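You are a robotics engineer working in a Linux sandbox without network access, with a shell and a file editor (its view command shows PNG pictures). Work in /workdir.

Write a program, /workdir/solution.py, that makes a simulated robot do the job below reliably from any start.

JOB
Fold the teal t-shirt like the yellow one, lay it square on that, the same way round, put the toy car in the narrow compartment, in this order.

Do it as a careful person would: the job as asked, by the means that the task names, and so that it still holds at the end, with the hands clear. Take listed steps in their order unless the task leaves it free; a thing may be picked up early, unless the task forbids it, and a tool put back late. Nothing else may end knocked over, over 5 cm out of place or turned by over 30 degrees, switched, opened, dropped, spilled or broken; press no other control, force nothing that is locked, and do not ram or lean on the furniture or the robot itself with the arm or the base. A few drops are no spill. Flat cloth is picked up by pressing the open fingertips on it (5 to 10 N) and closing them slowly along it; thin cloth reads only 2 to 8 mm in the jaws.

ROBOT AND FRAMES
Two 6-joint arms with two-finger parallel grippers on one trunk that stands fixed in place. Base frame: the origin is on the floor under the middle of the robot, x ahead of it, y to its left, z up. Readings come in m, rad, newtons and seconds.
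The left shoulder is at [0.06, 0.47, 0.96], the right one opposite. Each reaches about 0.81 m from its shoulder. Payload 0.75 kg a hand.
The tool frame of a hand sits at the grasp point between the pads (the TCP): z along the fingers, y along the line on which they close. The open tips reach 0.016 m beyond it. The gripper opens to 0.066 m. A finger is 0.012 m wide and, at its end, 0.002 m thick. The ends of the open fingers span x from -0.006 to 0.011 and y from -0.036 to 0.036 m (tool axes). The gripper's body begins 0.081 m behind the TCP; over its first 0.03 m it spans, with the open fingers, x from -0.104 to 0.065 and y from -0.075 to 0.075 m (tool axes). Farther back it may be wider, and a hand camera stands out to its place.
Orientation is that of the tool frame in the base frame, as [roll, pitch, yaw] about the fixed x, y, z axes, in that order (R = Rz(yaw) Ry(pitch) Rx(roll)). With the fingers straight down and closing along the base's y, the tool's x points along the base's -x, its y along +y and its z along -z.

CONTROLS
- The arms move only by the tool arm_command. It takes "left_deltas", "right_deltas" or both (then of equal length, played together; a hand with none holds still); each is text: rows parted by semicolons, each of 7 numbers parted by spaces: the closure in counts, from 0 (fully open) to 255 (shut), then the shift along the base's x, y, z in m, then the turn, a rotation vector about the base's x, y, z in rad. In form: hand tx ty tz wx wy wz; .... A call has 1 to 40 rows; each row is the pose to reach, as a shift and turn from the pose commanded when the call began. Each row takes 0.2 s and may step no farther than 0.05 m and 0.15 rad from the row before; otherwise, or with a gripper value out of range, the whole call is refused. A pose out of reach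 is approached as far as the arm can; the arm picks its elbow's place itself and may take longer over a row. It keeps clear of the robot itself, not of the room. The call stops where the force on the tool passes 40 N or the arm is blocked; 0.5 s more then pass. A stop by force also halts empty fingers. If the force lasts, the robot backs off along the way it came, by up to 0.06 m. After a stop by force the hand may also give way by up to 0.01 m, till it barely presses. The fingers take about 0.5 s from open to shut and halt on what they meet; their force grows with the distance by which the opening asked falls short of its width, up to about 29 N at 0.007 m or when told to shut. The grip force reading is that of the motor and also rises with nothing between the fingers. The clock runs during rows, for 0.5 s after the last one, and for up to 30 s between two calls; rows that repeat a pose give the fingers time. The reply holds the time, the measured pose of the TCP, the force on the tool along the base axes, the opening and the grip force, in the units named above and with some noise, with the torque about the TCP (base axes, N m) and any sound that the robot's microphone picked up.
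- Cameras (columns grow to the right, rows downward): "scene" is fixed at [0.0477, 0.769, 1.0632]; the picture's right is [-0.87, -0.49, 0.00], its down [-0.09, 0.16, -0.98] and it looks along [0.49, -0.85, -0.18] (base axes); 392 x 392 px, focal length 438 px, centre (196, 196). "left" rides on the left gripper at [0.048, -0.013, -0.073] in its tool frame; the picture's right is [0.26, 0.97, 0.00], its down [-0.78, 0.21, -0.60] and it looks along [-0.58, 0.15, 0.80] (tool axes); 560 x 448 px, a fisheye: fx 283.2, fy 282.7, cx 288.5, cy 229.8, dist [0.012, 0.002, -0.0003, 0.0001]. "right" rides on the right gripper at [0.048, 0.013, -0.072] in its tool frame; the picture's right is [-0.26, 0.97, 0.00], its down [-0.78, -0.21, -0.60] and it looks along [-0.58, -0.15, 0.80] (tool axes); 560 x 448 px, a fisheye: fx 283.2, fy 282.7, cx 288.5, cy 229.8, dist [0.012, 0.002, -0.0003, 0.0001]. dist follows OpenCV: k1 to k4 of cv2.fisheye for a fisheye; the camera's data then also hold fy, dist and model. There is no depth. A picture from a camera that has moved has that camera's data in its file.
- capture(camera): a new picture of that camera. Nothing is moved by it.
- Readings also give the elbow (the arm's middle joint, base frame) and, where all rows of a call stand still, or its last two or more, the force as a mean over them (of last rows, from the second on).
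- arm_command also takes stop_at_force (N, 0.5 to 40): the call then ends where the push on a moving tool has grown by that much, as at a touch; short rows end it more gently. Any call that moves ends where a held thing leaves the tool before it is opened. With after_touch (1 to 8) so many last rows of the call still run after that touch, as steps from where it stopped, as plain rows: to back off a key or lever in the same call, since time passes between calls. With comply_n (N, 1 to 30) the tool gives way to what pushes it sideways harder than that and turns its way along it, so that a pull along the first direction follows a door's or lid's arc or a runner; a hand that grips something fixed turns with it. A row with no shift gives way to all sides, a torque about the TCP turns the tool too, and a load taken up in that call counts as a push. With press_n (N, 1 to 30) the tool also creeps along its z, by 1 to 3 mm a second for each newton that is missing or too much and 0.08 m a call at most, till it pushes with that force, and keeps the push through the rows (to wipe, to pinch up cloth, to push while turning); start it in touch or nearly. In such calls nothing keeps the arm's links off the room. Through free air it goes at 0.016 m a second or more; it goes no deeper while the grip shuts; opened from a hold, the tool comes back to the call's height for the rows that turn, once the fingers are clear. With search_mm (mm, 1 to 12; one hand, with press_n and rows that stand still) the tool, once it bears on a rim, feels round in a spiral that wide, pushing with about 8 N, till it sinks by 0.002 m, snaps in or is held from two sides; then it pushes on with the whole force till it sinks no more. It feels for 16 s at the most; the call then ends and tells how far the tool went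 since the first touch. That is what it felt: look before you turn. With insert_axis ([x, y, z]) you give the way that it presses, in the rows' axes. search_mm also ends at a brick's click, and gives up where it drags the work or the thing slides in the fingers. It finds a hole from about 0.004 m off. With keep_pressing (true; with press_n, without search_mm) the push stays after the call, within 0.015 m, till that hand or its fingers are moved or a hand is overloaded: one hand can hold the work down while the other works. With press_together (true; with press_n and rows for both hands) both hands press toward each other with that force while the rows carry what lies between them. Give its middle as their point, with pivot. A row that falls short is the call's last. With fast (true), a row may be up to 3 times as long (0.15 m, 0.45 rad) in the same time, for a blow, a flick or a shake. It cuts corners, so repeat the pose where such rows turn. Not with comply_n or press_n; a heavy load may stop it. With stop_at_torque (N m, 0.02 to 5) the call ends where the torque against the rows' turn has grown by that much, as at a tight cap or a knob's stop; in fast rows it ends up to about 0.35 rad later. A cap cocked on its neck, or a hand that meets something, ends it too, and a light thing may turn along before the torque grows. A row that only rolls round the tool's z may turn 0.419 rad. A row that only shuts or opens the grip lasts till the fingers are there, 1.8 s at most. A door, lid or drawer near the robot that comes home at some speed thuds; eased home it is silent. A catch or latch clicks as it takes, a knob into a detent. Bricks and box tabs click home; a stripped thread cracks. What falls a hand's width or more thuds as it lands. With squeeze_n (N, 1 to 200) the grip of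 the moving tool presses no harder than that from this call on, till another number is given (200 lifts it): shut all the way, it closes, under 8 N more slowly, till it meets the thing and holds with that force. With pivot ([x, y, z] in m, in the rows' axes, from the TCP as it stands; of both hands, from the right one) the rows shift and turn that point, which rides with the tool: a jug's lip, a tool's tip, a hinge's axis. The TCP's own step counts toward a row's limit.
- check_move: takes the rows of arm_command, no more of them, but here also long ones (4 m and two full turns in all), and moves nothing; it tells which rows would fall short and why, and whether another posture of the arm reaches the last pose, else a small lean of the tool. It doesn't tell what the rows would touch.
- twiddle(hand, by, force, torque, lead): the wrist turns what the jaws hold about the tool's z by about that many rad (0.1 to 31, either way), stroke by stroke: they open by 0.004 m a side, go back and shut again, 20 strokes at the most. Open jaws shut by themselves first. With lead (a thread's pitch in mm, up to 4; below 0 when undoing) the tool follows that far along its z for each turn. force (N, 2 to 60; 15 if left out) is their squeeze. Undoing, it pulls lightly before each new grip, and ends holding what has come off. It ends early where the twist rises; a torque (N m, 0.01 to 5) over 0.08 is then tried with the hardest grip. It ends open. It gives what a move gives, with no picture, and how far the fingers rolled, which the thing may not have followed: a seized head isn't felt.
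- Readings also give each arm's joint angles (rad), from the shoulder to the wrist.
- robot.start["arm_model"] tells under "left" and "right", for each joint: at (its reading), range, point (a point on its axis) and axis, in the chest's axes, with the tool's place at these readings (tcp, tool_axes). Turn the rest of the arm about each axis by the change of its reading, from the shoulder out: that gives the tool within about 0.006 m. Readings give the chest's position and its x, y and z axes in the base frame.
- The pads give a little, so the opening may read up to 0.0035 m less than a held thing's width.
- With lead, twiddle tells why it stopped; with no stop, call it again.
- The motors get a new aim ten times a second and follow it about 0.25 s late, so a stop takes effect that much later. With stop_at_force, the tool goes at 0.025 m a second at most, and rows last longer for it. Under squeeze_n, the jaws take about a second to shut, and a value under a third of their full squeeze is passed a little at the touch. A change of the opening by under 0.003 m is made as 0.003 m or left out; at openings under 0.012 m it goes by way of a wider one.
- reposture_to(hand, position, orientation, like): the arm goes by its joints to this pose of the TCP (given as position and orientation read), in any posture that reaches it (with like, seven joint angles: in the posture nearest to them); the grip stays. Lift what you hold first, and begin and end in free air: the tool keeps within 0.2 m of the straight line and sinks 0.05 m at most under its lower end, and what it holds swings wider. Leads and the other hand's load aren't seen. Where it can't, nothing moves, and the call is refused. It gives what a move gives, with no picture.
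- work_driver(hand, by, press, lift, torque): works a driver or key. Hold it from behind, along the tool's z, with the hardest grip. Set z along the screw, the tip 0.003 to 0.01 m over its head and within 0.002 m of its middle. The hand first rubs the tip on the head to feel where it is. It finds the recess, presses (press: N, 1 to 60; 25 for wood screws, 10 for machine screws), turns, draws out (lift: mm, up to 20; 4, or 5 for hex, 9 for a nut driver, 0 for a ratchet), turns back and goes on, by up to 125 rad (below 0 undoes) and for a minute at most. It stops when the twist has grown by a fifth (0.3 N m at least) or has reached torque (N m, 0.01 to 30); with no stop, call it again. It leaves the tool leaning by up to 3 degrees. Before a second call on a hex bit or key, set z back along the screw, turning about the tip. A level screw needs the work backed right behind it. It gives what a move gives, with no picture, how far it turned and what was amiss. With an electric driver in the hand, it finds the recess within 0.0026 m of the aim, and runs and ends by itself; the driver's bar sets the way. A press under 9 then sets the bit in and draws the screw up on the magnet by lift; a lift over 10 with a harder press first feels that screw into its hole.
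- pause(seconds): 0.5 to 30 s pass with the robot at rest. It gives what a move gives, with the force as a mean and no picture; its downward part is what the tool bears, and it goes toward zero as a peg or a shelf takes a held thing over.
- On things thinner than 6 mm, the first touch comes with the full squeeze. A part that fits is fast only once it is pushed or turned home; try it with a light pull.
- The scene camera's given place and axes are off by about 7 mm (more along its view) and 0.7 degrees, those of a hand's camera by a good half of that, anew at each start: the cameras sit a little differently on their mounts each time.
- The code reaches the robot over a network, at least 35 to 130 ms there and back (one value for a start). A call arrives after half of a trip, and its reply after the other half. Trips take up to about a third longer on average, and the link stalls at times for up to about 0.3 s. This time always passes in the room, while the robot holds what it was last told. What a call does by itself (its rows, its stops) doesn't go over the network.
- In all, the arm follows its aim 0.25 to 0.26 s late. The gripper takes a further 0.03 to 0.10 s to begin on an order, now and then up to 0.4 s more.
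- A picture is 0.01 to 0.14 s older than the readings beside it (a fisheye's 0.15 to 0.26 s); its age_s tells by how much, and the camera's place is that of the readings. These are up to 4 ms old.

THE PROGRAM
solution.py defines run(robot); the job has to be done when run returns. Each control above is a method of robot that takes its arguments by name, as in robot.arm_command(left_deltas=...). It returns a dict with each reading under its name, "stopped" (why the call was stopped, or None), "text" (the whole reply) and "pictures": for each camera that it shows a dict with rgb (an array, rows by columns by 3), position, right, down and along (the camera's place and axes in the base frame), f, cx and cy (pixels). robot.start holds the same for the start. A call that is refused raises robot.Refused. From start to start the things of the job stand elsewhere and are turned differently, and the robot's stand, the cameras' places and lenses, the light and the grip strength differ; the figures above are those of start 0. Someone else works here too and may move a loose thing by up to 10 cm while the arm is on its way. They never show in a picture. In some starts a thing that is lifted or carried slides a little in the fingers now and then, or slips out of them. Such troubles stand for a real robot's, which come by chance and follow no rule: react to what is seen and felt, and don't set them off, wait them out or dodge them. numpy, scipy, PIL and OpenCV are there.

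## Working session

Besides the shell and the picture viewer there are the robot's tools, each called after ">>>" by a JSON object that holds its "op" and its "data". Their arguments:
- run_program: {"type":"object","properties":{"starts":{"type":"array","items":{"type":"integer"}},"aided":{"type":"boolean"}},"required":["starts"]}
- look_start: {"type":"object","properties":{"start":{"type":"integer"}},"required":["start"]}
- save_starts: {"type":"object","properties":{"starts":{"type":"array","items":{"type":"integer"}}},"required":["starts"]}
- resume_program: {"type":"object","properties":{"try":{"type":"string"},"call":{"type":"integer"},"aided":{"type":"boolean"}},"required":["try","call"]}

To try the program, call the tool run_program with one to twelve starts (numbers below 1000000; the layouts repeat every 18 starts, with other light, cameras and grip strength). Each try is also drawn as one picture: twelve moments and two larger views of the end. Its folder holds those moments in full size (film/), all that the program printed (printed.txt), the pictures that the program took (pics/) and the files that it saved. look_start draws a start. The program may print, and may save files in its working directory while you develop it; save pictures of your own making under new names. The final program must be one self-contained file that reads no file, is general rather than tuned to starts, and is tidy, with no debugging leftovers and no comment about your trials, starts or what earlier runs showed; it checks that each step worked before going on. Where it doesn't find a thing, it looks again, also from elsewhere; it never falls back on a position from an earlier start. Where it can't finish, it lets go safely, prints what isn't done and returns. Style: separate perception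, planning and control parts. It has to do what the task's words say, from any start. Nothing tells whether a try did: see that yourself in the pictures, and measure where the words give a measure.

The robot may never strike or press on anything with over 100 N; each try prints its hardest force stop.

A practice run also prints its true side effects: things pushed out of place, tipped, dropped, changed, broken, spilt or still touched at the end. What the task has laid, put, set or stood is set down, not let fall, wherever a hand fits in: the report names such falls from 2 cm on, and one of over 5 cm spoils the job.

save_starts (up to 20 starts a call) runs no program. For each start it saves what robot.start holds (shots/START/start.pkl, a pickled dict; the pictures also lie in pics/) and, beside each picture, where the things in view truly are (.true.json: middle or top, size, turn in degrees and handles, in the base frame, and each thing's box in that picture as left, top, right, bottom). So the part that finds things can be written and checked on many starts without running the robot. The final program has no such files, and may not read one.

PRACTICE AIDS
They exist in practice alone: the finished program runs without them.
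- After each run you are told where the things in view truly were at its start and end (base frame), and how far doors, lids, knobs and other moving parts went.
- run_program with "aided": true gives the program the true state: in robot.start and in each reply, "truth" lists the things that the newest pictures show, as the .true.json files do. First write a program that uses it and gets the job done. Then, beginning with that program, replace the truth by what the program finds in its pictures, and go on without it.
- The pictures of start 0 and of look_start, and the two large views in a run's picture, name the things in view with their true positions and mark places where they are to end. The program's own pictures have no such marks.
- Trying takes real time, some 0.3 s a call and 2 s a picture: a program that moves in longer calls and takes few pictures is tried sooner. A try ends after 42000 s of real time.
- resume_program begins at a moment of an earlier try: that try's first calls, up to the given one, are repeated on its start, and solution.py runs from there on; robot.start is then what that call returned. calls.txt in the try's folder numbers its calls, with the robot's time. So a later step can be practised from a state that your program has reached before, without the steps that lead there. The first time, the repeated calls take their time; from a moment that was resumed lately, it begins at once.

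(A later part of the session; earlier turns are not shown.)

```bash
cd /workdir; cat src/d_control.py; cat src/a_geometry.py
```

```text
# =====================================================================================
# Control: moving
# =====================================================================================

ROW_SHIFT, ROW_TURN, ROWS_PER_CALL = 0.048, 0.145, 40
SHUT, EMPTY_WIDTH, TWO_LAYERS = 0.0, 0.0007, 0.0016


def rows_needed(a, b, shift=ROW_SHIFT, turn=ROW_TURN):
    travel = max(dist(a.tip, b.tip), dist(tcp(a), tcp(b)))
    return int(max(np.ceil(travel / shift), np.ceil(np.linalg.norm(rotvec(b.R @ a.R.T)) / turn), 1))


def tcp(pose):
    return pose.tip - TIP * pose.R[:, 2]


def row_text(origin, rows):
    lines = []
    for pose, opening in rows:
        closure = int(round(255 * np.clip(1 - opening / FULL_OPENING, 0, 1)))
        change = np.r_[tcp(pose) - tcp(origin), rotvec(pose.R @ origin.R.T)]
        lines.append(f"{closure} " + " ".join(f"{x:.5f}" for x in change))
    return "; ".join(lines)


def early_end(reply):
    """Why a call ended before its last row was done, or None."""
    return reply["stopped"] or next((line for line in reply["text"].splitlines() if "out of reach" in line), None)


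def listed(ways):
    return {h: [way] if isinstance(way, Pose) else list(way) for h, way in ways.items()}


class Body:
    """Moves the hands in true coordinates, and keeps the newest readings."""

    def __init__(self, robot):
        self.robot = robot
        chest = np.array(robot.start["chest position"])
        self.arms = {h: Arm(robot.start["arm_model"][h], chest) for h in HANDS}
        self.take(robot.start)
        self.opening = {h: FULL_OPENING for h in HANDS}
        self.holding = {h: False for h in HANDS}
        self.sent, self.aim, self.lag, self.adrift = {}, {}, {}, True
        for hand in HANDS:
            self.restart(hand)

    def take(self, reply):
        self.read, self.width = {}, {}
        for hand in HANDS:
            R = Rotation.from_euler("xyz", reply[hand + "_orientation"]).as_matrix()
            self.read[hand] = Pose(np.array(reply[hand + "_position"]) + TIP * R[:, 2], R)
            self.width[hand] = reply[hand + "_width"]

    def restart(self, hand):
        """Go on from the measured pose, which is roughly the robot's command after a stop."""
        self.sent[hand], self.aim[hand] = self.read[hand], self.pose(hand)
        self.lag[hand], self.adrift = np.zeros(6), True

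    def rest(self):
        """Send both hands to their resting poses, which makes the commanded poses known exactly."""
        for hand, pose in REST.items():
            self.take(self.robot.reposture_to(
                hand=hand, position=tcp(pose).tolist(), like=np.insert(self.arms[hand].inverse(pose), 2, 0).tolist(),
                orientation=Rotation.from_matrix(pose.R).as_euler("xyz").tolist()))
            self.restart(hand)
            self.sent[hand] = pose
        self.adrift = False

    def pose(self, hand):
        return self.arms[hand].true_pose(self.read[hand])

    def held(self):
        """Where the fingertips truly are, with the axes that they were sent to."""
        return {h: Pose(self.pose(h).tip, self.aim[h].R) for h in HANDS}

    def look(self, *hands, wait=0.5):
        """Pictures from these hands' cameras, once all has come to rest."""
        self.take(self.robot.pause(seconds=wait))
        self.check_holds()
        return [View(self.robot.capture(camera=h)["pictures"][h], self.arms[h], self.read[h]) for h in hands]

    def commands(self, hand, path):
        """The poses to command for a true path: joint errors, friction and limits are allowed for."""
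        arm, lag, poses = self.arms[hand], self.lag[hand], []
        before = arm.inverse(self.aim[hand])
        for pose in path:
            q = arm.inverse(pose)
            lifting = np.array([0.004, 0.0042 * abs(arm.gravity_torque(q)[1]), 0.014, 0.004, 0.005, 0.005])
            lowering = np.array([0.004, 0.0, 0.002, 0.004, 0.003, 0.005])
            lag = np.clip(lag + 4 * (q - before), -lifting, lowering)
            command = np.clip(q - arm.joint_error(q) + lag, *(arm.limits + [0.02, -0.02]).T)
            poses.append((arm.forward(command), lag))
            before = q
        return poses

    def play(self, paths, openings=None):
        """Run equally long true paths, one for each hand named, with one opening or one for each pose."""
        count = max(map(len, paths.values()), default=0)
        done, stops = 0, 0
        while done < count:
            commands = {h: self.commands(h, paths[h][done:]) for h in paths}
            rows, index, last = {h: [] for h in paths}, [], dict(self.sent)
            for i in range(count - done):
                parts = max(rows_needed(last[h], commands[h][i][0]) for h in paths)
                if index and len(index) + parts > ROWS_PER_CALL:
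                    break
                for h in paths:
                    opening = self.opening[h] if openings is None else np.broadcast_to(openings, count)[done + i]
                    rows[h] += [(between(last[h], commands[h][i][0], (k + 1) / parts), opening) for k in range(parts)]
                    last[h] = commands[h][i][0]
                index += [i] * parts
            reply = self.robot.arm_command(**{h + "_deltas": row_text(self.sent[h], rows[h]) for h in paths})
            self.take(reply)
            trouble = early_end(reply)
            row = re.search(r"row (\d+)", trouble or "")
            row = min(int(row[1]), len(index)) - 1 if row else -1
            for h in paths:
                self.sent[h], self.lag[h] = commands[h][index[row]]
                self.aim[h], self.opening[h] = paths[h][done + index[row]], rows[h][row][1]
                if reply["stopped"] or h in (trouble or ""):
                    self.restart(h)
            self.check_holds(trouble if "left the tool" in (trouble or "") else "")
            done, stops = done + index[row] + 1, stops + bool(trouble)
            if stops > 2:
                raise Failure("an arm is held up: " + trouble)

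    def check_holds(self, slip=""):
        lost = [h for h in HANDS if self.holding[h] and (self.width[h] < EMPTY_WIDTH or h + " hand" in slip)]
        for hand in lost:
            self.holding[hand] = False
        if lost:
            raise Failure(f"the {' and the '.join(lost)} hand lost its hold")

    def check_reach(self, hand, pose):
        if self.arms[hand].margin(pose) < -0.05:
            raise Failure(f"the {hand} arm does not reach {np.round(pose.tip, 2)}")

    def lines(self, starts, ways, step, turn):
        """Paths along straight lines through the poses, the hands going leg by leg together."""
        paths, at = {h: [] for h in ways}, dict(starts)
        for leg in zip(*ways.values()):
            ends = dict(zip(ways, leg))
            for h, end in ends.items():
                self.check_reach(h, end)
            count = max(rows_needed(at[h], ends[h], step, turn) for h in ways)
            for h in ways:
                paths[h] += [between(at[h], ends[h], (i + 1) / count) for i in range(count)]
            at.update(ends)
        return paths

    def move(self, step=0.028, turn=0.1, opening=None, **ways):
        """Move the hands named along straight lines through their poses."""
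        self.play(self.lines(self.aim, listed(ways), step, turn), opening)

    def travel(self, opening=None, step=0.025, **ways):
        """Move the hands named to their first poses by turning each joint evenly, then on along lines."""
        ways, spans, count = listed(ways), {}, 1
        for h, (end, *_) in ways.items():
            self.check_reach(h, end)
            spans[h] = self.arms[h].inverse(self.aim[h]), self.arms[h].inverse(end)
            coarse = [self.arms[h].forward(q) for q in np.linspace(*spans[h], 7)]
            count = max(count, *(rows_needed(a, b, 0.04 / 6, 0.125 / 6) for a, b in zip(coarse, coarse[1:])))
        onward = self.lines({h: way[0] for h, way in ways.items()}, {h: way[1:] for h, way in ways.items()}, step, 0.1)
        paths = {h: [self.arms[h].forward(q) for q in np.linspace(*spans[h], count + 1)[1:]] + onward[h] for h in ways}
        self.play(paths, opening)

    def set_opening(self, hands, opening, rows=1):
        """Open or shut the fingers where they are."""
        ramp = np.linspace(max((self.opening[h] for h in hands), default=0), opening, rows + 1)[1:]
        self.holding.update({h: False for h in hands})
        self.play({h: [raised(self.aim[h], 0.0002 * (i % 2 - 1)) for i in range(rows + 1)] for h in hands},
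                  [*ramp, opening])
        self.holding.update({h: opening == SHUT and self.width[h] > EMPTY_WIDTH for h in hands})


# =====================================================================================
# Control: taking hold and letting go
# =====================================================================================

class Hands(Body):
    """The ways in which the hands take hold of things."""

    def make_room_for(self, hand):
        """Park the other hand, unless it holds something."""
        other = HANDS[1 - HANDS.index(hand)]
        if not self.holding[other] and dist(self.aim[other].tip, PARKED[other].tip) > 0.01:
            self.travel(FULL_OPENING, **{other: PARKED[other]})

    def pressing(self, hand, pose, force):
        """The pose to aim at for the soft arm to press at `pose` with about this force."""
        return raised(pose, -force * self.arms[hand].radius(pose.tip) ** 2 / 310)

    def corrected(self, hand, pose):
        """The pose to aim at for the hand to get to `pose`, given how far it is off its aim now."""
        return Pose(pose.tip - self.pose(hand).tip + self.aim[hand].tip, pose.R)

    def pinch(self, hand, plan, opening=0.024, least=EMPTY_WIDTH):
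        """Pinch up flat cloth, if may be to the `least` thickness; plan(extra) is so much farther from its edge."""
        arm = self.arms[hand]
        for extra, wanted in ((0.0, least), (0.004, least), (0.009, EMPTY_WIDTH)):
            pose = plan(extra)
            self.travel(opening + 2 * extra, **{hand: [raised(pose, 0.075 if extra else 0.12), raised(pose, 0.025)]})
            creep = np.append(along(arm.bearing(pose.tip)) * 0.02 * max(arm.radius(pose.tip) - 0.4, 0), -0.002)
            self.move(0.009, **{hand: self.pressing(hand, self.corrected(hand, Pose(pose.tip - creep, pose.R)), 7)})
            self.set_opening([hand], SHUT, 5)
            if self.width[hand] > wanted:
                return
            self.release([hand], opening, 0.05)
        raise Failure("the cloth was not caught")

    def scoop(self, edges, opening, depth=0.022):
        """Slide the lower fingers under these edges and shut on all their layers."""
        table = {h: 0.0 for h in edges}

        def poses(*places):
            return {h: [scooping(self.arms[h], *edges[h], within, table[h] + height, width)
                        for within, height, width in places] for h in edges}

        self.travel(opening, **poses((-0.02, 0.14, opening), (-0.018, 0.03, opening)))
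        self.move(0.006, **poses((-0.014, -0.002, opening)))
        table = {h: self.pose(h).tip[2] - level[0].tip[2] for h, level in poses((0.0, 0.0, opening)).items()}
        if self.adrift or max(table.values()) > 0.015:
            raise Failure("a hand has come down on something")
        self.move(0.01, **poses((-0.014, 0.0, opening), (depth, 0.002, opening)))
        widths = [*np.linspace(opening, SHUT, 6)[1:], SHUT, SHUT]
        self.play(poses(*((depth, 0.003 + 0.0007 * i, w) for i, w in enumerate(widths[1:] + [SHUT]))), widths)
        self.holding.update({h: self.width[h] > EMPTY_WIDTH for h in edges})
        if not all(self.holding[h] for h in edges):
            raise Failure("the cloth's edge was not caught")

    def drag(self, hand, poses):
        """Draw cloth along under the open fingertips."""
        self.travel(FULL_OPENING, **{hand: [raised(poses[0], 0.12), raised(poses[0], 0.04)]})
        self.move(0.015, **{hand: self.pressing(hand, poses[0], 4)})
        self.move(0.02, 0.07, **{hand: [self.pressing(hand, pose, 4) for pose in poses[1:]]})
        self.move(**{hand: raised(poses[-1], 0.1)})

    def release(self, hands, opening=0.025, up=0.1):
        self.set_opening(hands, opening)
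        poses = {h: raised(self.aim[h], up) for h in hands}
        self.move(**{h: pose if self.arms[h].margin(pose) > 0.05 else reaching(self.arms[h], pose.tip, yaw_of(pose))
                     for h, pose in poses.items()})

    def withdraw(self, opening):
        """Open both hands, the lower fingers staying where they are, and draw them out from under the cloth."""
        widths = [*np.linspace(max(self.width.values()), opening, 5)[1:], opening]
        self.holding.update({h: False for h in HANDS})
        self.play({h: [opened(self.aim[h], width - self.width[h]) for width in widths] for h in HANDS}, widths)
        self.move(0.018, **{h: [backed(self.aim[h], 0.06), raised(backed(self.aim[h], 0.06), 0.08)] for h in HANDS})
"""Fold the teal t-shirt, lay it on the yellow one and put the toy car in the narrow compartment."""
import itertools
import re
from collections import namedtuple

import cv2
import numpy as np
from scipy import ndimage
from scipy.optimize import least_squares, minimize
from scipy.spatial import cKDTree
from scipy.spatial.transform import Rotation

# =====================================================================================
# Geometry
# =====================================================================================

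HANDS = ("left", "right")
TABLE_Z = 0.74
TIP = 0.016                     # the fingertips lie this far beyond the TCP
FULL_OPENING = 0.066
UP = np.array([0.0, 0.0, 1.0])
FINGERS_DOWN = np.diag([-1.0, 1.0, -1.0])
rad = np.radians

Pose = namedtuple("Pose", "tip R")      # the point between the fingertips and the tool's axes


class Failure(Exception):
    """A step that could not be done."""


def unit(v):
    v = np.asarray(v, float)
    return v / max(np.linalg.norm(v), 1e-12)


def rot(w):
    return cv2.Rodrigues(np.asarray(w, float).reshape(3, 1))[0]


def rotvec(R):
    return Rotation.from_matrix(R).as_rotvec()


def nearest_rotation(M):
    u, _, v = np.linalg.svd(M)
    return u @ v


def wrap(angle):
    return (angle + np.pi) % (2 * np.pi) - np.pi


def heading(v):
    return float(np.arctan2(v[1], v[0]))


def along(angle):
    return np.array([np.cos(angle), np.sin(angle)])


def perp(v):
    return np.array([-v[1], v[0]])


def dist(a, b):
    return float(np.linalg.norm(np.asarray(a, float) - b))


def above(xy, height):
    return np.array([xy[0], xy[1], TABLE_Z + height])


def tool_axes(yaw, lean=0.0, toward=None):
    """Fingers down with the camera facing `yaw`, the tips then swung by `lean` to `toward`."""
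    toward = yaw if toward is None else toward
    return rot(lean * np.array([np.sin(toward), -np.cos(toward), 0.0])) @ rot(UP * yaw) @ FINGERS_DOWN


def between(a, b, t):
    return Pose(a.tip + t * (b.tip - a.tip), rot(t * rotvec(b.R @ a.R.T)) @ a.R)


class Arm:
    """Kinematics of one arm, and the errors between its readings and its true pose."""

    LINK_MASSES = (0.8, 0.8, 0.9)

    def __init__(self, model, chest):
        real = [0, 1, 3, 4, 5, 6]
        self.q0 = np.array(model["at"])[real]
        self.limits = np.array(model["range"])[real]
        self.points = np.array(model["point"])[real] + chest
        self.axes = np.array([unit(a) for a in np.array(model["axis"])[real]])
        self.p0 = np.array(model["tcp"]) + chest
        self.R0 = nearest_rotation(np.array(model["tool_axes"]).T)
        self.shoulder = self.points[1]
        upper = self.points[2] - self.points[1]
        self.lengths = (np.linalg.norm(upper), dist(self.points[4], self.points[2]),
                        dist(self.p0, self.points[4]))
        self.sign = np.sign(self.axes[0, 2])
        self.bend = np.arctan2(upper[:2] @ along(self.sign * self.q0[0]), upper[2]) - self.q0[1]
        self.limits[2, 0] = self.bend + 0.1
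        self.errors = np.zeros(18)      # joint offsets, joint sags, camera turn, camera shift

    def frames(self, q):
        """Points on the joints' axes, these axes, and the TCP's place and axes."""
        R, t, points, axes = np.eye(3), np.zeros(3), [], []
        for point, axis, angle in zip(self.points, self.axes, q - self.q0):
            points.append(R @ point + t)
            axes.append(R @ axis)
            turn = rot(axis * angle)
            t, R = R @ (point - turn @ point) + t, R @ turn
        return np.array(points), np.array(axes), R @ self.p0 + t, R @ self.R0

    def forward(self, q):
        p, R = self.frames(q)[2:]
        return Pose(p + TIP * R[:, 2], R)

    def inverse(self, pose):
        """The joint angles for a pose; those of the stretched arm if it lies too far."""
        l1, l2, l3 = self.lengths
        z = pose.R[:, 2]
        wrist = pose.tip - (l3 + TIP) * z - self.shoulder
        swing, reach = heading(wrist), np.clip(np.linalg.norm(wrist), abs(l1 - l2) + 1e-6, l1 + l2 - 1e-6)
        upper = (np.arctan2(np.hypot(*wrist[:2]), wrist[2])
                 - np.arccos((l1 ** 2 + reach ** 2 - l2 ** 2) / (2 * l1 * reach)))
        lower = upper + np.pi - np.arccos((l1 ** 2 + l2 ** 2 - reach ** 2) / (2 * l1 * l2))
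        side = np.append(perp(along(swing)), 0.0)
        forearm = np.append(along(swing) * np.sin(lower), np.cos(lower))
        hinge = unit(np.cross(forearm, z))
        return np.array([
            self.sign * swing, upper - self.bend, lower - upper + self.bend,
            self.sign * np.arctan2(np.cross(side, hinge) @ forearm, side @ hinge),
            np.arccos(np.clip(forearm @ z, -1, 1)),
            self.sign * np.arctan2(np.cross(hinge, pose.R[:, 1]) @ z, hinge @ pose.R[:, 1])])

    def margin(self, pose):
        """The angle by which the nearest joint stays off its limit; below zero if out of reach."""
        q = self.inverse(pose)
        return float(min((q - self.limits[:, 0]).min(), (self.limits[:, 1] - q).min(), q[4] - 0.1))

    def gravity_torque(self, q):
        points, axes, _, R = self.frames(q)
        centres = [(points[1] + points[2]) / 2, (points[2] + points[4]) / 2, points[4] + 0.09 * R[:, 2]]
        torque = np.zeros(6)
        for centre, mass, last in zip(centres, self.LINK_MASSES, (1, 2, 5)):
            moments = np.cross(centre - points[:last + 1], -9.81 * mass * UP)
            torque[:last + 1] += (moments * axes[:last + 1]).sum(1)
        return torque

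    def joint_error(self, q):
        return self.errors[:6] + self.errors[6:12] * self.gravity_torque(q)

    def true_pose(self, read):
        q = self.inverse(read)
        return self.forward(q + self.joint_error(q))

    def bearing(self, point):
        return heading(np.asarray(point)[:2] - self.shoulder[:2])

    def radius(self, point):
        return np.linalg.norm(np.asarray(point)[..., :2] - self.shoulder[:2], axis=-1)


class Camera:
    """A picture with the place and the lens of its camera."""

    def __init__(self, picture):
        self.rgb = picture["rgb"]
        self.p = np.array(picture["position"], float)
        self.R = nearest_rotation(np.array([picture["right"], picture["down"], picture["along"]]).T)
        self.focal = np.array([picture["f"], picture.get("fy", picture["f"])])
        self.centre = np.array([picture["cx"], picture["cy"]])
        self.k = np.array(picture["dist"]) if "dist" in picture else None

    def stretch(self, angle):
        a2 = angle * angle
        return 1 + a2 * (self.k[0] + a2 * (self.k[1] + a2 * (self.k[2] + a2 * self.k[3])))

    def project(self, points):
        local = (np.asarray(points, float) - self.p) @ self.R
        if self.k is None:
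            return local[..., :2] / np.maximum(local[..., 2:], 1e-6) * self.focal + self.centre
        off_axis = np.hypot(local[..., 0], local[..., 1])
        angle = np.arctan2(off_axis, local[..., 2])
        scale = angle * self.stretch(angle) / np.maximum(off_axis, 1e-9)
        return local[..., :2] * scale[..., None] * self.focal + self.centre

    def own_rays(self, pixels):
        m = (np.asarray(pixels, float) - self.centre) / self.focal
        bent = np.maximum(np.linalg.norm(m, axis=-1), 1e-9)
        angle = np.arctan(bent)
        if self.k is not None:
            for _ in range(6):
                angle = bent / self.stretch(angle)
        return np.concatenate([m * (np.sin(angle) / bent)[..., None], np.cos(angle)[..., None]], -1)

    def rays(self, pixels):
        return self.own_rays(pixels) @ self.R.T

    def on_plane(self, pixels, z):
        d = self.rays(pixels)
        return self.p + d * ((z - self.p[2]) / d[..., 2])[..., None]
```

```bash
cd /workdir; cat src/b3_shirt.py; cat src/b2_things.py
```

```text
# =====================================================================================
# Perception: the teal shirt
# =====================================================================================

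Corner = namedtuple("Corner", "place inward sharpness")


class Shirt(namedtuple("Shirt", "outline z star whole views")):
    """The lying shirt: its outline (counter-clockwise, a point every 2 mm) and that line's height, the middle of
    its print if that shows, whether all of the outline was in sight, and the pictures that it was found in."""

    def block(self, direction):
        return block_around(self.outline, TABLE_Z).facing(direction)

    def corners(self, side=0.03):
        """The outline's jutting corners; `sharpness` is the angle by which the outline turns there."""
        steps, outline = int(side / 0.002), self.outline
        before, after = outline - np.roll(outline, steps, 0), np.roll(outline, -steps, 0) - outline
        turn = wrap(np.arctan2(after[:, 1], after[:, 0]) - np.arctan2(before[:, 1], before[:, 0]))
        peaks = (turn == ndimage.maximum_filter1d(turn, 2 * steps, mode="wrap")) & (turn > rad(30))
        return [Corner(outline[i], unit(unit(after[i]) - unit(before[i])), turn[i]) for i in np.nonzero(peaks)[0]]

    def corner_near(self, place):
        near = [c for c in self.corners(0.024) if c.sharpness > rad(45) and dist(c.place, place) < 0.035]
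        return min(near, key=lambda c: dist(c.place, place), default=None)

    def nearest(self, place):
        return self.outline[np.argmin(np.linalg.norm(self.outline - place, axis=1))]

    def sides(self, block, ahead):
        """Its left and its right edge, so far ahead of the middle of its block."""
        local = block.local(self.outline)
        across = local[np.abs(local[:, 0] - ahead) < 0.005, 1]
        return block.at([(ahead, across.max()), (ahead, across.min())])


def find_shirt(views, height):
    """The shirt whose edges lie at this height over the table, or None."""
    z = TABLE_Z + height
    plan = Plan(z, (0.1, -0.55), (0.95, 0.7), 0.002)
    share, seen = plan.blend(views, lambda view: coloured(view, "teal"))
    outlines = plan.patches(cv2.morphologyEx((share > 0.7).astype(np.uint8), cv2.MORPH_CLOSE, disc(2)), 0.006)
    if not outlines:
        return None
    outline = outlines[0] if cv2.contourArea(np.float32(outlines[0]), True) > 0 else outlines[0][::-1]
    outline = ndimage.gaussian_filter1d(outline, 1.0, axis=0, mode="wrap")
    run = np.r_[0, np.cumsum(np.linalg.norm(np.roll(outline, -1, 0) - outline, axis=1))]
    outline = np.c_[tuple(np.interp(np.arange(0, run[-1], 0.002), run[:-1], line, period=run[-1])
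                          for line in outline.T)]
    rim = cv2.dilate(plan.filled(outline), disc(4)) - cv2.erode(plan.filled(outline), disc(1))
    return Shirt(outline, z, star_centre(views, outline, z), bool(seen[rim > 0].all()), list(views))


PACKET_SIZE, STAR_TO_COLLAR, CREASE_LENGTH = np.array([0.195, 0.18]), 0.111, 0.04


def creased_area(shirt, packet):
    """The area of the dark creases on the folded shirt's chest, in the view that shows most of it."""
    plan = Plan(shirt.z, packet.centre - 0.15, packet.centre + 0.15, 0.001)
    chest = cv2.erode(plan.filled(shirt.outline), disc(14)) > 0
    chest &= packet.local(plan.points)[..., 0] < packet.local(shirt.star)[0] + 0.048
    cloths = [plan.blend([view], lambda view: coloured(view, "teal"))[0] > 0.5 for view in shirt.views]
    best = np.argmax([cloth[chest].sum() for cloth in cloths])
    cloth = cv2.erode(cloths[best].astype(np.uint8), disc(3)) > 0
    light = plan.blend([shirt.views[best]], lambda view: view.rgb[..., 1])[0]
    light = np.log(cv2.GaussianBlur(light.astype(np.float32), (0, 0), 1.3) + 4)
    dark = cv2.morphologyEx(np.where(cloth, light, np.median(light[cloth])), cv2.MORPH_BLACKHAT, disc(6))
    return np.sum(dark[cloth & chest] > 0.14) * plan.cell ** 2


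def sticking_out(shirt, packet):
    """How far a part juts from either side of the folded shirt."""
    edges = np.abs([packet.local(shirt.sides(packet, share * packet.size[0]))[:, 1]
                    for share in np.linspace(-0.45, 0.45, 19)])
    return (edges.max(0) - np.percentile(edges, 65, axis=0)).max()


def packet_fault(shirt, packet, leeway):
    """What keeps the folded shirt from being neat, or None."""
    if shirt.star is None:
        return "its front is not on top"
    star = packet.local(shirt.star)
    faults = {"it is not of the yellow one's size": np.abs(packet.size - PACKET_SIZE).max() - 0.02,
              "its collar is tucked in": star[0] + STAR_TO_COLLAR - packet.size[0] / 2 - 0.015,
              "its collar is off the middle": abs(star[1]) - 0.02,
              "a part of it sticks out": sticking_out(shirt, packet) - 0.014,
              "it is creased": creased_area(shirt, packet) / CREASE_LENGTH - 0.006}
    worst = max(faults, key=faults.get)
    return worst if faults[worst] > leeway else None


def hanging_ends(views, holder):
    """The ends of the hanging shirt, the lowest first: for each, its middle 2 cm above its tip."""
    offsets = np.arange(-0.14, 0.141, 0.004)
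    heights = np.arange(holder[2] - 0.5, holder[2] - 0.15, 0.004)
    space = np.stack(np.meshgrid(holder[0] + offsets, holder[1] + offsets, heights, indexing="ij"), -1)
    possible, witnesses = np.ones(space.shape[:3], bool), np.zeros(space.shape[:3])
    for view in views:
        pixels = view.project(space.reshape(-1, len(heights), 3))
        teal = cv2.dilate(coloured(view, "teal").astype(np.uint8), disc(1))
        teal, seen = (sample(image, pixels).reshape(possible.shape) > 0.5 for image in (teal, ~view.hidden))
        possible &= teal | ~seen
        witnesses += teal
    labels, count = ndimage.label(possible & (witnesses >= 2))
    if not count:
        return []
    cloth = labels == 1 + np.argmax(np.bincount(labels.ravel())[1:])
    underside = np.where(cloth.any(2), cloth.argmax(2), len(heights))
    ends = []
    for level in range(underside.min(), underside.min() + 12):
        lobes = ndimage.label(underside <= level + 5, np.ones((3, 3)))[0]
        for lobe in np.unique(lobes[underside == level]):
            if underside[lobes == lobe].min() == level:
                ends.append(np.append(space[lobes == lobe, 0, :2].mean(0), heights[0] + 0.004 * level + 0.016))
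    return ends


# The shirt's pattern: across from its middle line, and up from its hem.
HEM_CORNER, ARMPIT, SLEEVE_TIP, SHOULDER = np.array([(0.135, 0.0), (0.146, 0.217), (0.231, 0.272), (0.128, 0.332)])
SLEEVE = [ARMPIT, (0.182, 0.202), SLEEVE_TIP, SHOULDER]
COLLAR = [(0.056, 0.368), (0.05, 0.376), (0.025, 0.364), (0.0, 0.362)]
NECK, NECK_RADIUS = np.array([0.0, 0.367]), 0.055
MIRROR = np.array([-1.0, 1.0])


def stitched(corners):
    """Points every 6 mm along a line through the corners."""
    corners = np.array(corners, float)
    return np.concatenate([np.linspace(a, b, int(dist(a, b) / 0.006) + 1, endpoint=False)
                           for a, b in zip(corners, corners[1:])])


OPEN_SLEEVE = stitched([(0.144, 0.18)] + SLEEVE + COLLAR[:1])
OPEN_SIDE = stitched([(0.0, 0.0), HEM_CORNER] + SLEEVE + COLLAR)
OPEN_TOP = stitched([(0.142, 0.14)] + SLEEVE + COLLAR + [MIRROR * p for p in COLLAR[-2::-1] + [SHOULDER]])


class Lie(namedtuple("Lie", "origin angle fit")):
    """How the pattern lies on the table, and the share of it that the outline bears out."""

    def axes(self):
        return np.array([along(self.angle), perp(along(self.angle))])

    def table(self, points):
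        return self.origin + np.asarray(points) @ self.axes()

    def pattern(self, places):
        return (np.asarray(places)[..., :2] - self.origin) @ self.axes().T


def fit_pattern(shirt, part, tip=SLEEVE_TIP):
    """Where a part of the pattern fits the shirt's outline best; `tip` is a corner of that part."""
    tree = cKDTree(shirt.outline)

    def gaps(x):
        return tree.query(Lie(x[:2], x[2], 0).table(part))[0]

    tries = [np.append(corner.place - Lie(0.0, angle, 0).table(tip), angle)
             for corner in shirt.corners() for angle in rad(np.arange(0, 360, 6))]
    tries.sort(key=lambda x: np.minimum(gaps(x), 0.025).sum())
    fits = [minimize(lambda x: np.log1p((gaps(x) / 0.005) ** 2).sum(), x, method="Nelder-Mead",
                     options={"initial_simplex": x + np.r_[np.zeros((1, 3)), np.diag([0.01, 0.01, 0.06])],
                              "xatol": 3e-4, "fatol": 0.1}) for x in tries[:4]]
    if not fits:
        return Lie(np.zeros(2), 0.0, 0.0)
    x = min(fits, key=lambda fit: fit.fun).x
    return Lie(x[:2], wrap(x[2]), float(np.mean(gaps(x) < 0.012)))


def front_is_up(shirt, lie):
    """Whether the print shows or, as that may be covered, the dark seam of the front's deep neckline."""
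    spokes = along(rad(np.linspace(-150, -30, 49))).T
    arcs = NECK + np.multiply.outer(NECK_RADIUS + np.array([-0.005, 0.0, 0.005]), spokes)
    darkness = []
    for view in shirt.views:
        light = np.log(cv2.GaussianBlur(view.rgb[..., 1].astype(np.float32), (0, 0), 0.7) + 4)
        for shift in itertools.product(np.linspace(-0.006, 0.006, 13), repeat=2):
            pixels = view.project(np.insert(lie.table(arcs + shift), 2, shirt.z, axis=2))
            inner, seam, outer = sample(light, pixels).reshape(3, 7, 7).mean(2)
            darkness.append(np.sort(np.minimum(inner, outer) - seam)[1])
    return shirt.star is not None or max(darkness) > 0.022


def open_sleeves(shirt):
    """Places near the tips of sleeves that lie flat, that on the shirt's own right sleeve first."""
    places = []
    for side in (np.ones(2), MIRROR) if shirt.star is None else (MIRROR, np.ones(2)):
        lie = fit_pattern(shirt, OPEN_SLEEVE * side, SLEEVE_TIP * side)
        tip = shirt.corner_near(lie.table(SLEEVE_TIP * side))
        if lie.fit > 0.92 and tip:
            places.append(tip._replace(place=shirt.nearest(lie.table((0.75 * SLEEVE_TIP + 0.25 * SHOULDER) * side))))
    return places


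def folded_edge(shirt, lie):
    """How far from the middle line the side opposite the open one ends, from the hem to the shoulder."""
    points = lie.pattern(shirt.outline)
    return np.array([-points[np.abs(points[:, 1] - up) < 0.004, 0].min(initial=0.0)
                     for up in np.linspace(0.03, 0.32, 16)])
# =====================================================================================
# Perception: the things on the table
# =====================================================================================

class Block(namedtuple("Block", "centre yaw size top")):
    """An upright block; its first size is measured along `yaw`."""

    def local(self, points):
        return (np.asarray(points)[..., :2] - self.centre) @ np.c_[along(self.yaw), perp(along(self.yaw))]

    def distance(self, points):
        """How far points lie outside of its outline, seen from above."""
        beyond = np.abs(self.local(points)) - np.asarray(self.size) / 2
        return np.linalg.norm(np.maximum(beyond, 0), axis=-1) + np.minimum(beyond.max(-1), 0)

    def at(self, offsets):
        """The places that lie so far ahead and to the left of its middle."""
        return self.centre + np.asarray(offsets) @ np.array([along(self.yaw), perp(along(self.yaw))])

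    def corners(self):
        return self.at(np.array([(1, 1), (1, -1), (-1, -1), (-1, 1)]) * self.size / 2)

    def outline(self):
        return np.linspace(self.corners(), np.roll(self.corners(), 1, 0), 24).reshape(-1, 2)

    def offset(self, other):
        """How far its corners lie from those of another block, at most."""
        return np.linalg.norm(self.corners() - other.corners(), axis=1).max()

    def carried(self, old, new):
        """Where this block is once the block `old`, which holds it, has become `new`."""
        return self._replace(centre=new.at(old.local(self.centre)), yaw=self.yaw + new.yaw - old.yaw)

    def facing(self, direction):
        """The same block, with the one of its four yaws that is nearest to the direction."""
        quarters = int(np.round(wrap(direction - self.yaw) / (np.pi / 2)))
        size = np.asarray(self.size)[::-1] if quarters % 2 else self.size
        return self._replace(yaw=wrap(self.yaw + quarters * np.pi / 2), size=size)


COLOURS = {     # bounds on log(red / green) and log(blue / green), the table being grey
    "teal": (-3.0, -0.3, -0.08, 0.28),
    "pink": (0.15, 0.62, 0.055, 0.4),
    "red": (0.62, 3.0, -0.06, 0.3),
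    "yellow": (-0.1, 0.22, -3.0, -0.33),
}


def coloured(view, name):
    red, blue = np.log(view.colour[..., 0] / view.colour[..., 1]), np.log(view.colour[..., 2] / view.colour[..., 1])
    low_red, high_red, low_blue, high_blue = COLOURS[name]
    return (low_red < red) & (red < high_red) & (low_blue < blue) & (blue < high_blue)


class Plan:
    """A map of a level plane, seen from above."""

    def __init__(self, z, low=(0.1, -0.75), high=(1.1, 0.7), cell=0.004):
        self.low, self.cell = np.array(low, float), cell
        x, y = np.meshgrid(np.arange(low[0], high[0], cell), np.arange(low[1], high[1], cell))
        self.points = np.dstack([x, y, np.full_like(x, z)])

    def places(self, pixels):
        return self.low + np.asarray(pixels) * self.cell

    def pixels(self, places):
        return (np.asarray(places)[..., :2] - self.low) / self.cell

    def blend(self, views, image_of):
        """The mean of the views' images on this plane, steep and near views counting most."""
        total, weights = 0.0, 0.0
        for view in views:
            pixels = view.project(self.points)
            steepness = (view.p[2] - self.points[..., 2]) / np.linalg.norm(self.points - view.p, axis=2)
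            weight = (sample(~view.hidden, pixels) > 0.99) * np.maximum(steepness, 0) ** 4
            total, weights = total + weight * sample(image_of(view), pixels), weights + weight
        return total / np.maximum(weights, 1e-6), weights > 0.01

    def filled(self, outline):
        mask = np.zeros(self.points.shape[:2], np.uint8)
        return cv2.fillPoly(mask, [np.int32(np.round(self.pixels(outline)))], 1)

    def patches(self, mask, least_area):
        """The outlines of the mask's patches, the largest first."""
        outlines = cv2.findContours(mask.astype(np.uint8), cv2.RETR_EXTERNAL, cv2.CHAIN_APPROX_NONE)[0]
        return [self.places(outline[:, 0]) for outline in sorted(outlines, key=cv2.contourArea, reverse=True)
                if cv2.contourArea(outline) * self.cell ** 2 > least_area]


def block_around(points, top):
    centre, size, angle = cv2.minAreaRect(np.float32(points))
    return Block(np.array(centre), rad(angle), np.array(size), top)


def coloured_patches(views, names, top, least_area):
    """The outlines of the patches that show these colours at a height."""
    plan = Plan(top)
    share, _ = plan.blend(views, lambda view: sum(coloured(view, name) for name in names))
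    return plan.patches(cv2.morphologyEx((share > 0.55).astype(np.uint8), cv2.MORPH_CLOSE, disc(3)), least_area)


def coloured_blocks(views, names, top, least_area):
    return [block_around(outline, top) for outline in coloured_patches(views, names, top, least_area)]


def outline_rays(view, names, near, bottom):
    """The rays along the outline of the coloured thing that the rough block `near` stands for."""
    mask = sum(coloured(view, name) for name in names).astype(np.uint8)
    mask = cv2.morphologyEx(cv2.morphologyEx(mask, cv2.MORPH_CLOSE, disc(2)), cv2.MORPH_OPEN, disc(1))
    outlines = cv2.findContours(mask, cv2.RETR_EXTERNAL, cv2.CHAIN_APPROX_NONE)[0]
    pixels = np.concatenate([outline[:, 0] for outline in outlines if len(outline) > 30] + [np.zeros((0, 2))]) + 0.5
    rays = view.rays(pixels)
    pixels = pixels[(rays[:, 2] < -0.3) & (np.abs(block_misfit(near, bottom, view.p, rays)) < 0.02)]
    if len(pixels) < 20:
        return np.zeros((0, 3))
    hull = cv2.convexHull(np.float32(view.on_plane(pixels, near.top)[:, :2]))
    depth = np.array([cv2.pointPolygonTest(hull, tuple(p), True) for p in view.on_plane(pixels, near.top)[:, :2]])
    visible = cv2.erode((~view.hidden).astype(np.uint8), disc(3), borderValue=0)
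    return view.rays(spread(pixels[(depth < 0.003) & (sample(visible, pixels) > 0.5)], 80))


def block_misfit(block, bottom, origin, rays):
    """How far rays pass outside of a block."""
    heights = np.linspace(bottom, block.top, 5)[:, None]
    places = origin + rays * ((heights - origin[2]) / np.minimum(rays[:, 2], -0.01))[..., None]
    return block.distance(places).min(0) * np.abs(rays[:, 2])


def fit_block(views, names, guess, bottom=TABLE_Z):
    """The block whose outline fits the coloured thing's in all the views."""
    outlines = [(view.p, outline_rays(view, names, guess, bottom)) for view in views]
    if sum(len(rays) for _, rays in outlines) < 30:
        return guess
    x = start = np.r_[guess.centre, guess.yaw, guess.size, guess.top]
    leeway = np.array([0.02, 0.02, 0.3, 0.02, 0.02, 0.002])

    def residuals(x, scale):
        block = Block(x[:2], x[2], x[3:5], x[5])
        misfits = np.concatenate([block_misfit(block, bottom, *outline) for outline in outlines])
        return np.r_[0.3 * softened(misfits / scale), (x - start) / leeway]

    for scale in (0.006, 0.002):
        x = least_squares(residuals, x, args=(scale,), x_scale=leeway, max_nfev=20).x
    return Block(x[:2], x[2], x[3:5], x[5])


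def star_centre(views, outline, height):
    """The middle of the white print on the shirt within this outline, or None."""
    plan = Plan(height, outline.min(0) - 0.02, outline.max(0) + 0.02, 0.002)
    white, _ = plan.blend(views, lambda view: (np.abs(np.log(view.colour / view.colour[..., 1:2])).max(2) < 0.2)
                          & (view.colour[..., 1] > 0.6))
    stars = plan.patches((white > 0.5) & (cv2.erode(plan.filled(outline), disc(6)) > 0), 0.0004)
    return stars[0].mean(0) if stars else None


BOX_HEIGHT, COMPARTMENT_FLOOR, PILE_HEIGHT, PACKET_HEIGHT, CAR_HEIGHT = 0.068, 0.03, 0.042, 0.025, 0.03
CAR_BODY, CAR_SIZE = (0.067, 0.024), (0.074, 0.041)


def find_pile(views):
    """The yellow shirt, its yaw pointing to its collar."""
    top = TABLE_Z + PILE_HEIGHT
    blocks = coloured_blocks(views, ["yellow"], top, 0.015)
    if not blocks:
        return None
    steep = sorted(views, key=lambda view: unit(np.append(blocks[0].centre, top) - view.p)[2])
    pile = fit_block(steep[:3], ["yellow"], blocks[0], top - 0.012)
    star = star_centre(views, pile.corners(), top)
    return None if star is None else pile.facing(heading(pile.centre - star))


def find_box(views, pile):
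    """The box that the pile lies in, its yaw pointing from its narrow compartment to the pile."""
    top = TABLE_Z + BOX_HEIGHT
    filled = [block for block in coloured_blocks(views, ["pink", "yellow", "teal"], top, 0.03)
              if block.distance(pile.centre) < 0]
    walls = [patch for patch in coloured_patches(views, ["pink"], top, 0.0005)
             if filled and filled[0].distance(patch.mean(0)) < 0]
    if not walls:
        return None
    box = fit_block(views, ["pink"], fit_block(views, ["pink"], block_around(np.concatenate(walls), top)))
    lengthwise = along(box.yaw + np.argmax(box.size) * np.pi / 2)
    return box.facing(heading(lengthwise * np.sign(lengthwise @ along(pile.yaw))))


def find_compartment(views, box, pile):
    """The narrow compartment: it lies between the box's end and the bright top of the divider."""
    plan = Plan(box.top, box.centre - 0.2, box.centre + 0.2, 0.002)
    brightness, seen = plan.blend(views, lambda view: view.colour[..., 2] * coloured(view, "pink"))
    local = box.local(plan.points)
    inside = seen & (np.abs(local[..., 1]) < 0.4 * box.size[1])
    widths = 2 * box.local(pile.centre)[0] + np.arange(-0.016, 0.025, 0.002)
    profile = np.array([brightness[inside & (np.abs(local[..., 0] + box.size[0] / 2 - width) < 0.0015)].mean()
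                        for width in widths])
    width = widths[np.argmax(profile - ndimage.grey_opening(profile, 7))]
    return Block(box.at(((width - box.size[0]) / 2, 0)), box.yaw, np.array([width, box.size[1]]) - 0.006, box.top)


def find_car(views, floor=0.0):
    """The red thing of the toy car's size that stands at this height, its yaw pointing along it."""
    cars = []
    for block in coloured_blocks(views, ["red"], TABLE_Z + floor + CAR_HEIGHT, 0.0008):
        block = fit_block(views, ["red"], block, TABLE_Z + floor + 0.008)
        cars.append(block.facing(block.yaw + np.argmax(block.size) * np.pi / 2))
    car = min(cars, key=lambda car: dist(car.size, CAR_BODY), default=None)
    return car._replace(size=np.array(CAR_SIZE)) if car and dist(car.size, CAR_BODY) < 0.022 else None


def not_bare(view):
    """Where the picture shows something other than the plain table top."""
    shade = np.log(view.colour)
    contrast = cv2.morphologyEx(cv2.GaussianBlur(shade, (0, 0), 1.0), cv2.MORPH_GRADIENT, disc(3)).max(2)
    return ((np.abs(shade - shade[..., 1:2]).max(2) > 0.1) | (np.abs(shade[..., 1]) > 0.45)
            | (contrast > max(0.12, 2 * np.median(contrast))))


class Room:
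    """A map of how far places on the table lie from all things but those of the job."""

    def __init__(self, views, table, things):
        self.plan = Plan(TABLE_Z + 0.01, (table.near + 0.02, -0.7), (table.far - 0.02, table.left - 0.02))
        share, seen = self.plan.blend(views, not_bare)
        apart = np.min([thing.distance(self.plan.points) for thing in things], 0) > 0.025
        taken = (((share > 0.5) | ~seen) & apart).astype(np.uint8)
        for operation, radius in ((cv2.MORPH_CLOSE, 5), (cv2.MORPH_OPEN, 3), (cv2.MORPH_CLOSE, 12)):
            taken = cv2.morphologyEx(taken, operation, disc(radius))
        self.clearance = ndimage.distance_transform_edt(taken == 0)

    def at(self, places):
        cells = self.plan.pixels(places).T[::-1]
        return ndimage.map_coordinates(self.clearance, cells, order=1, mode="nearest") * self.plan.cell
```

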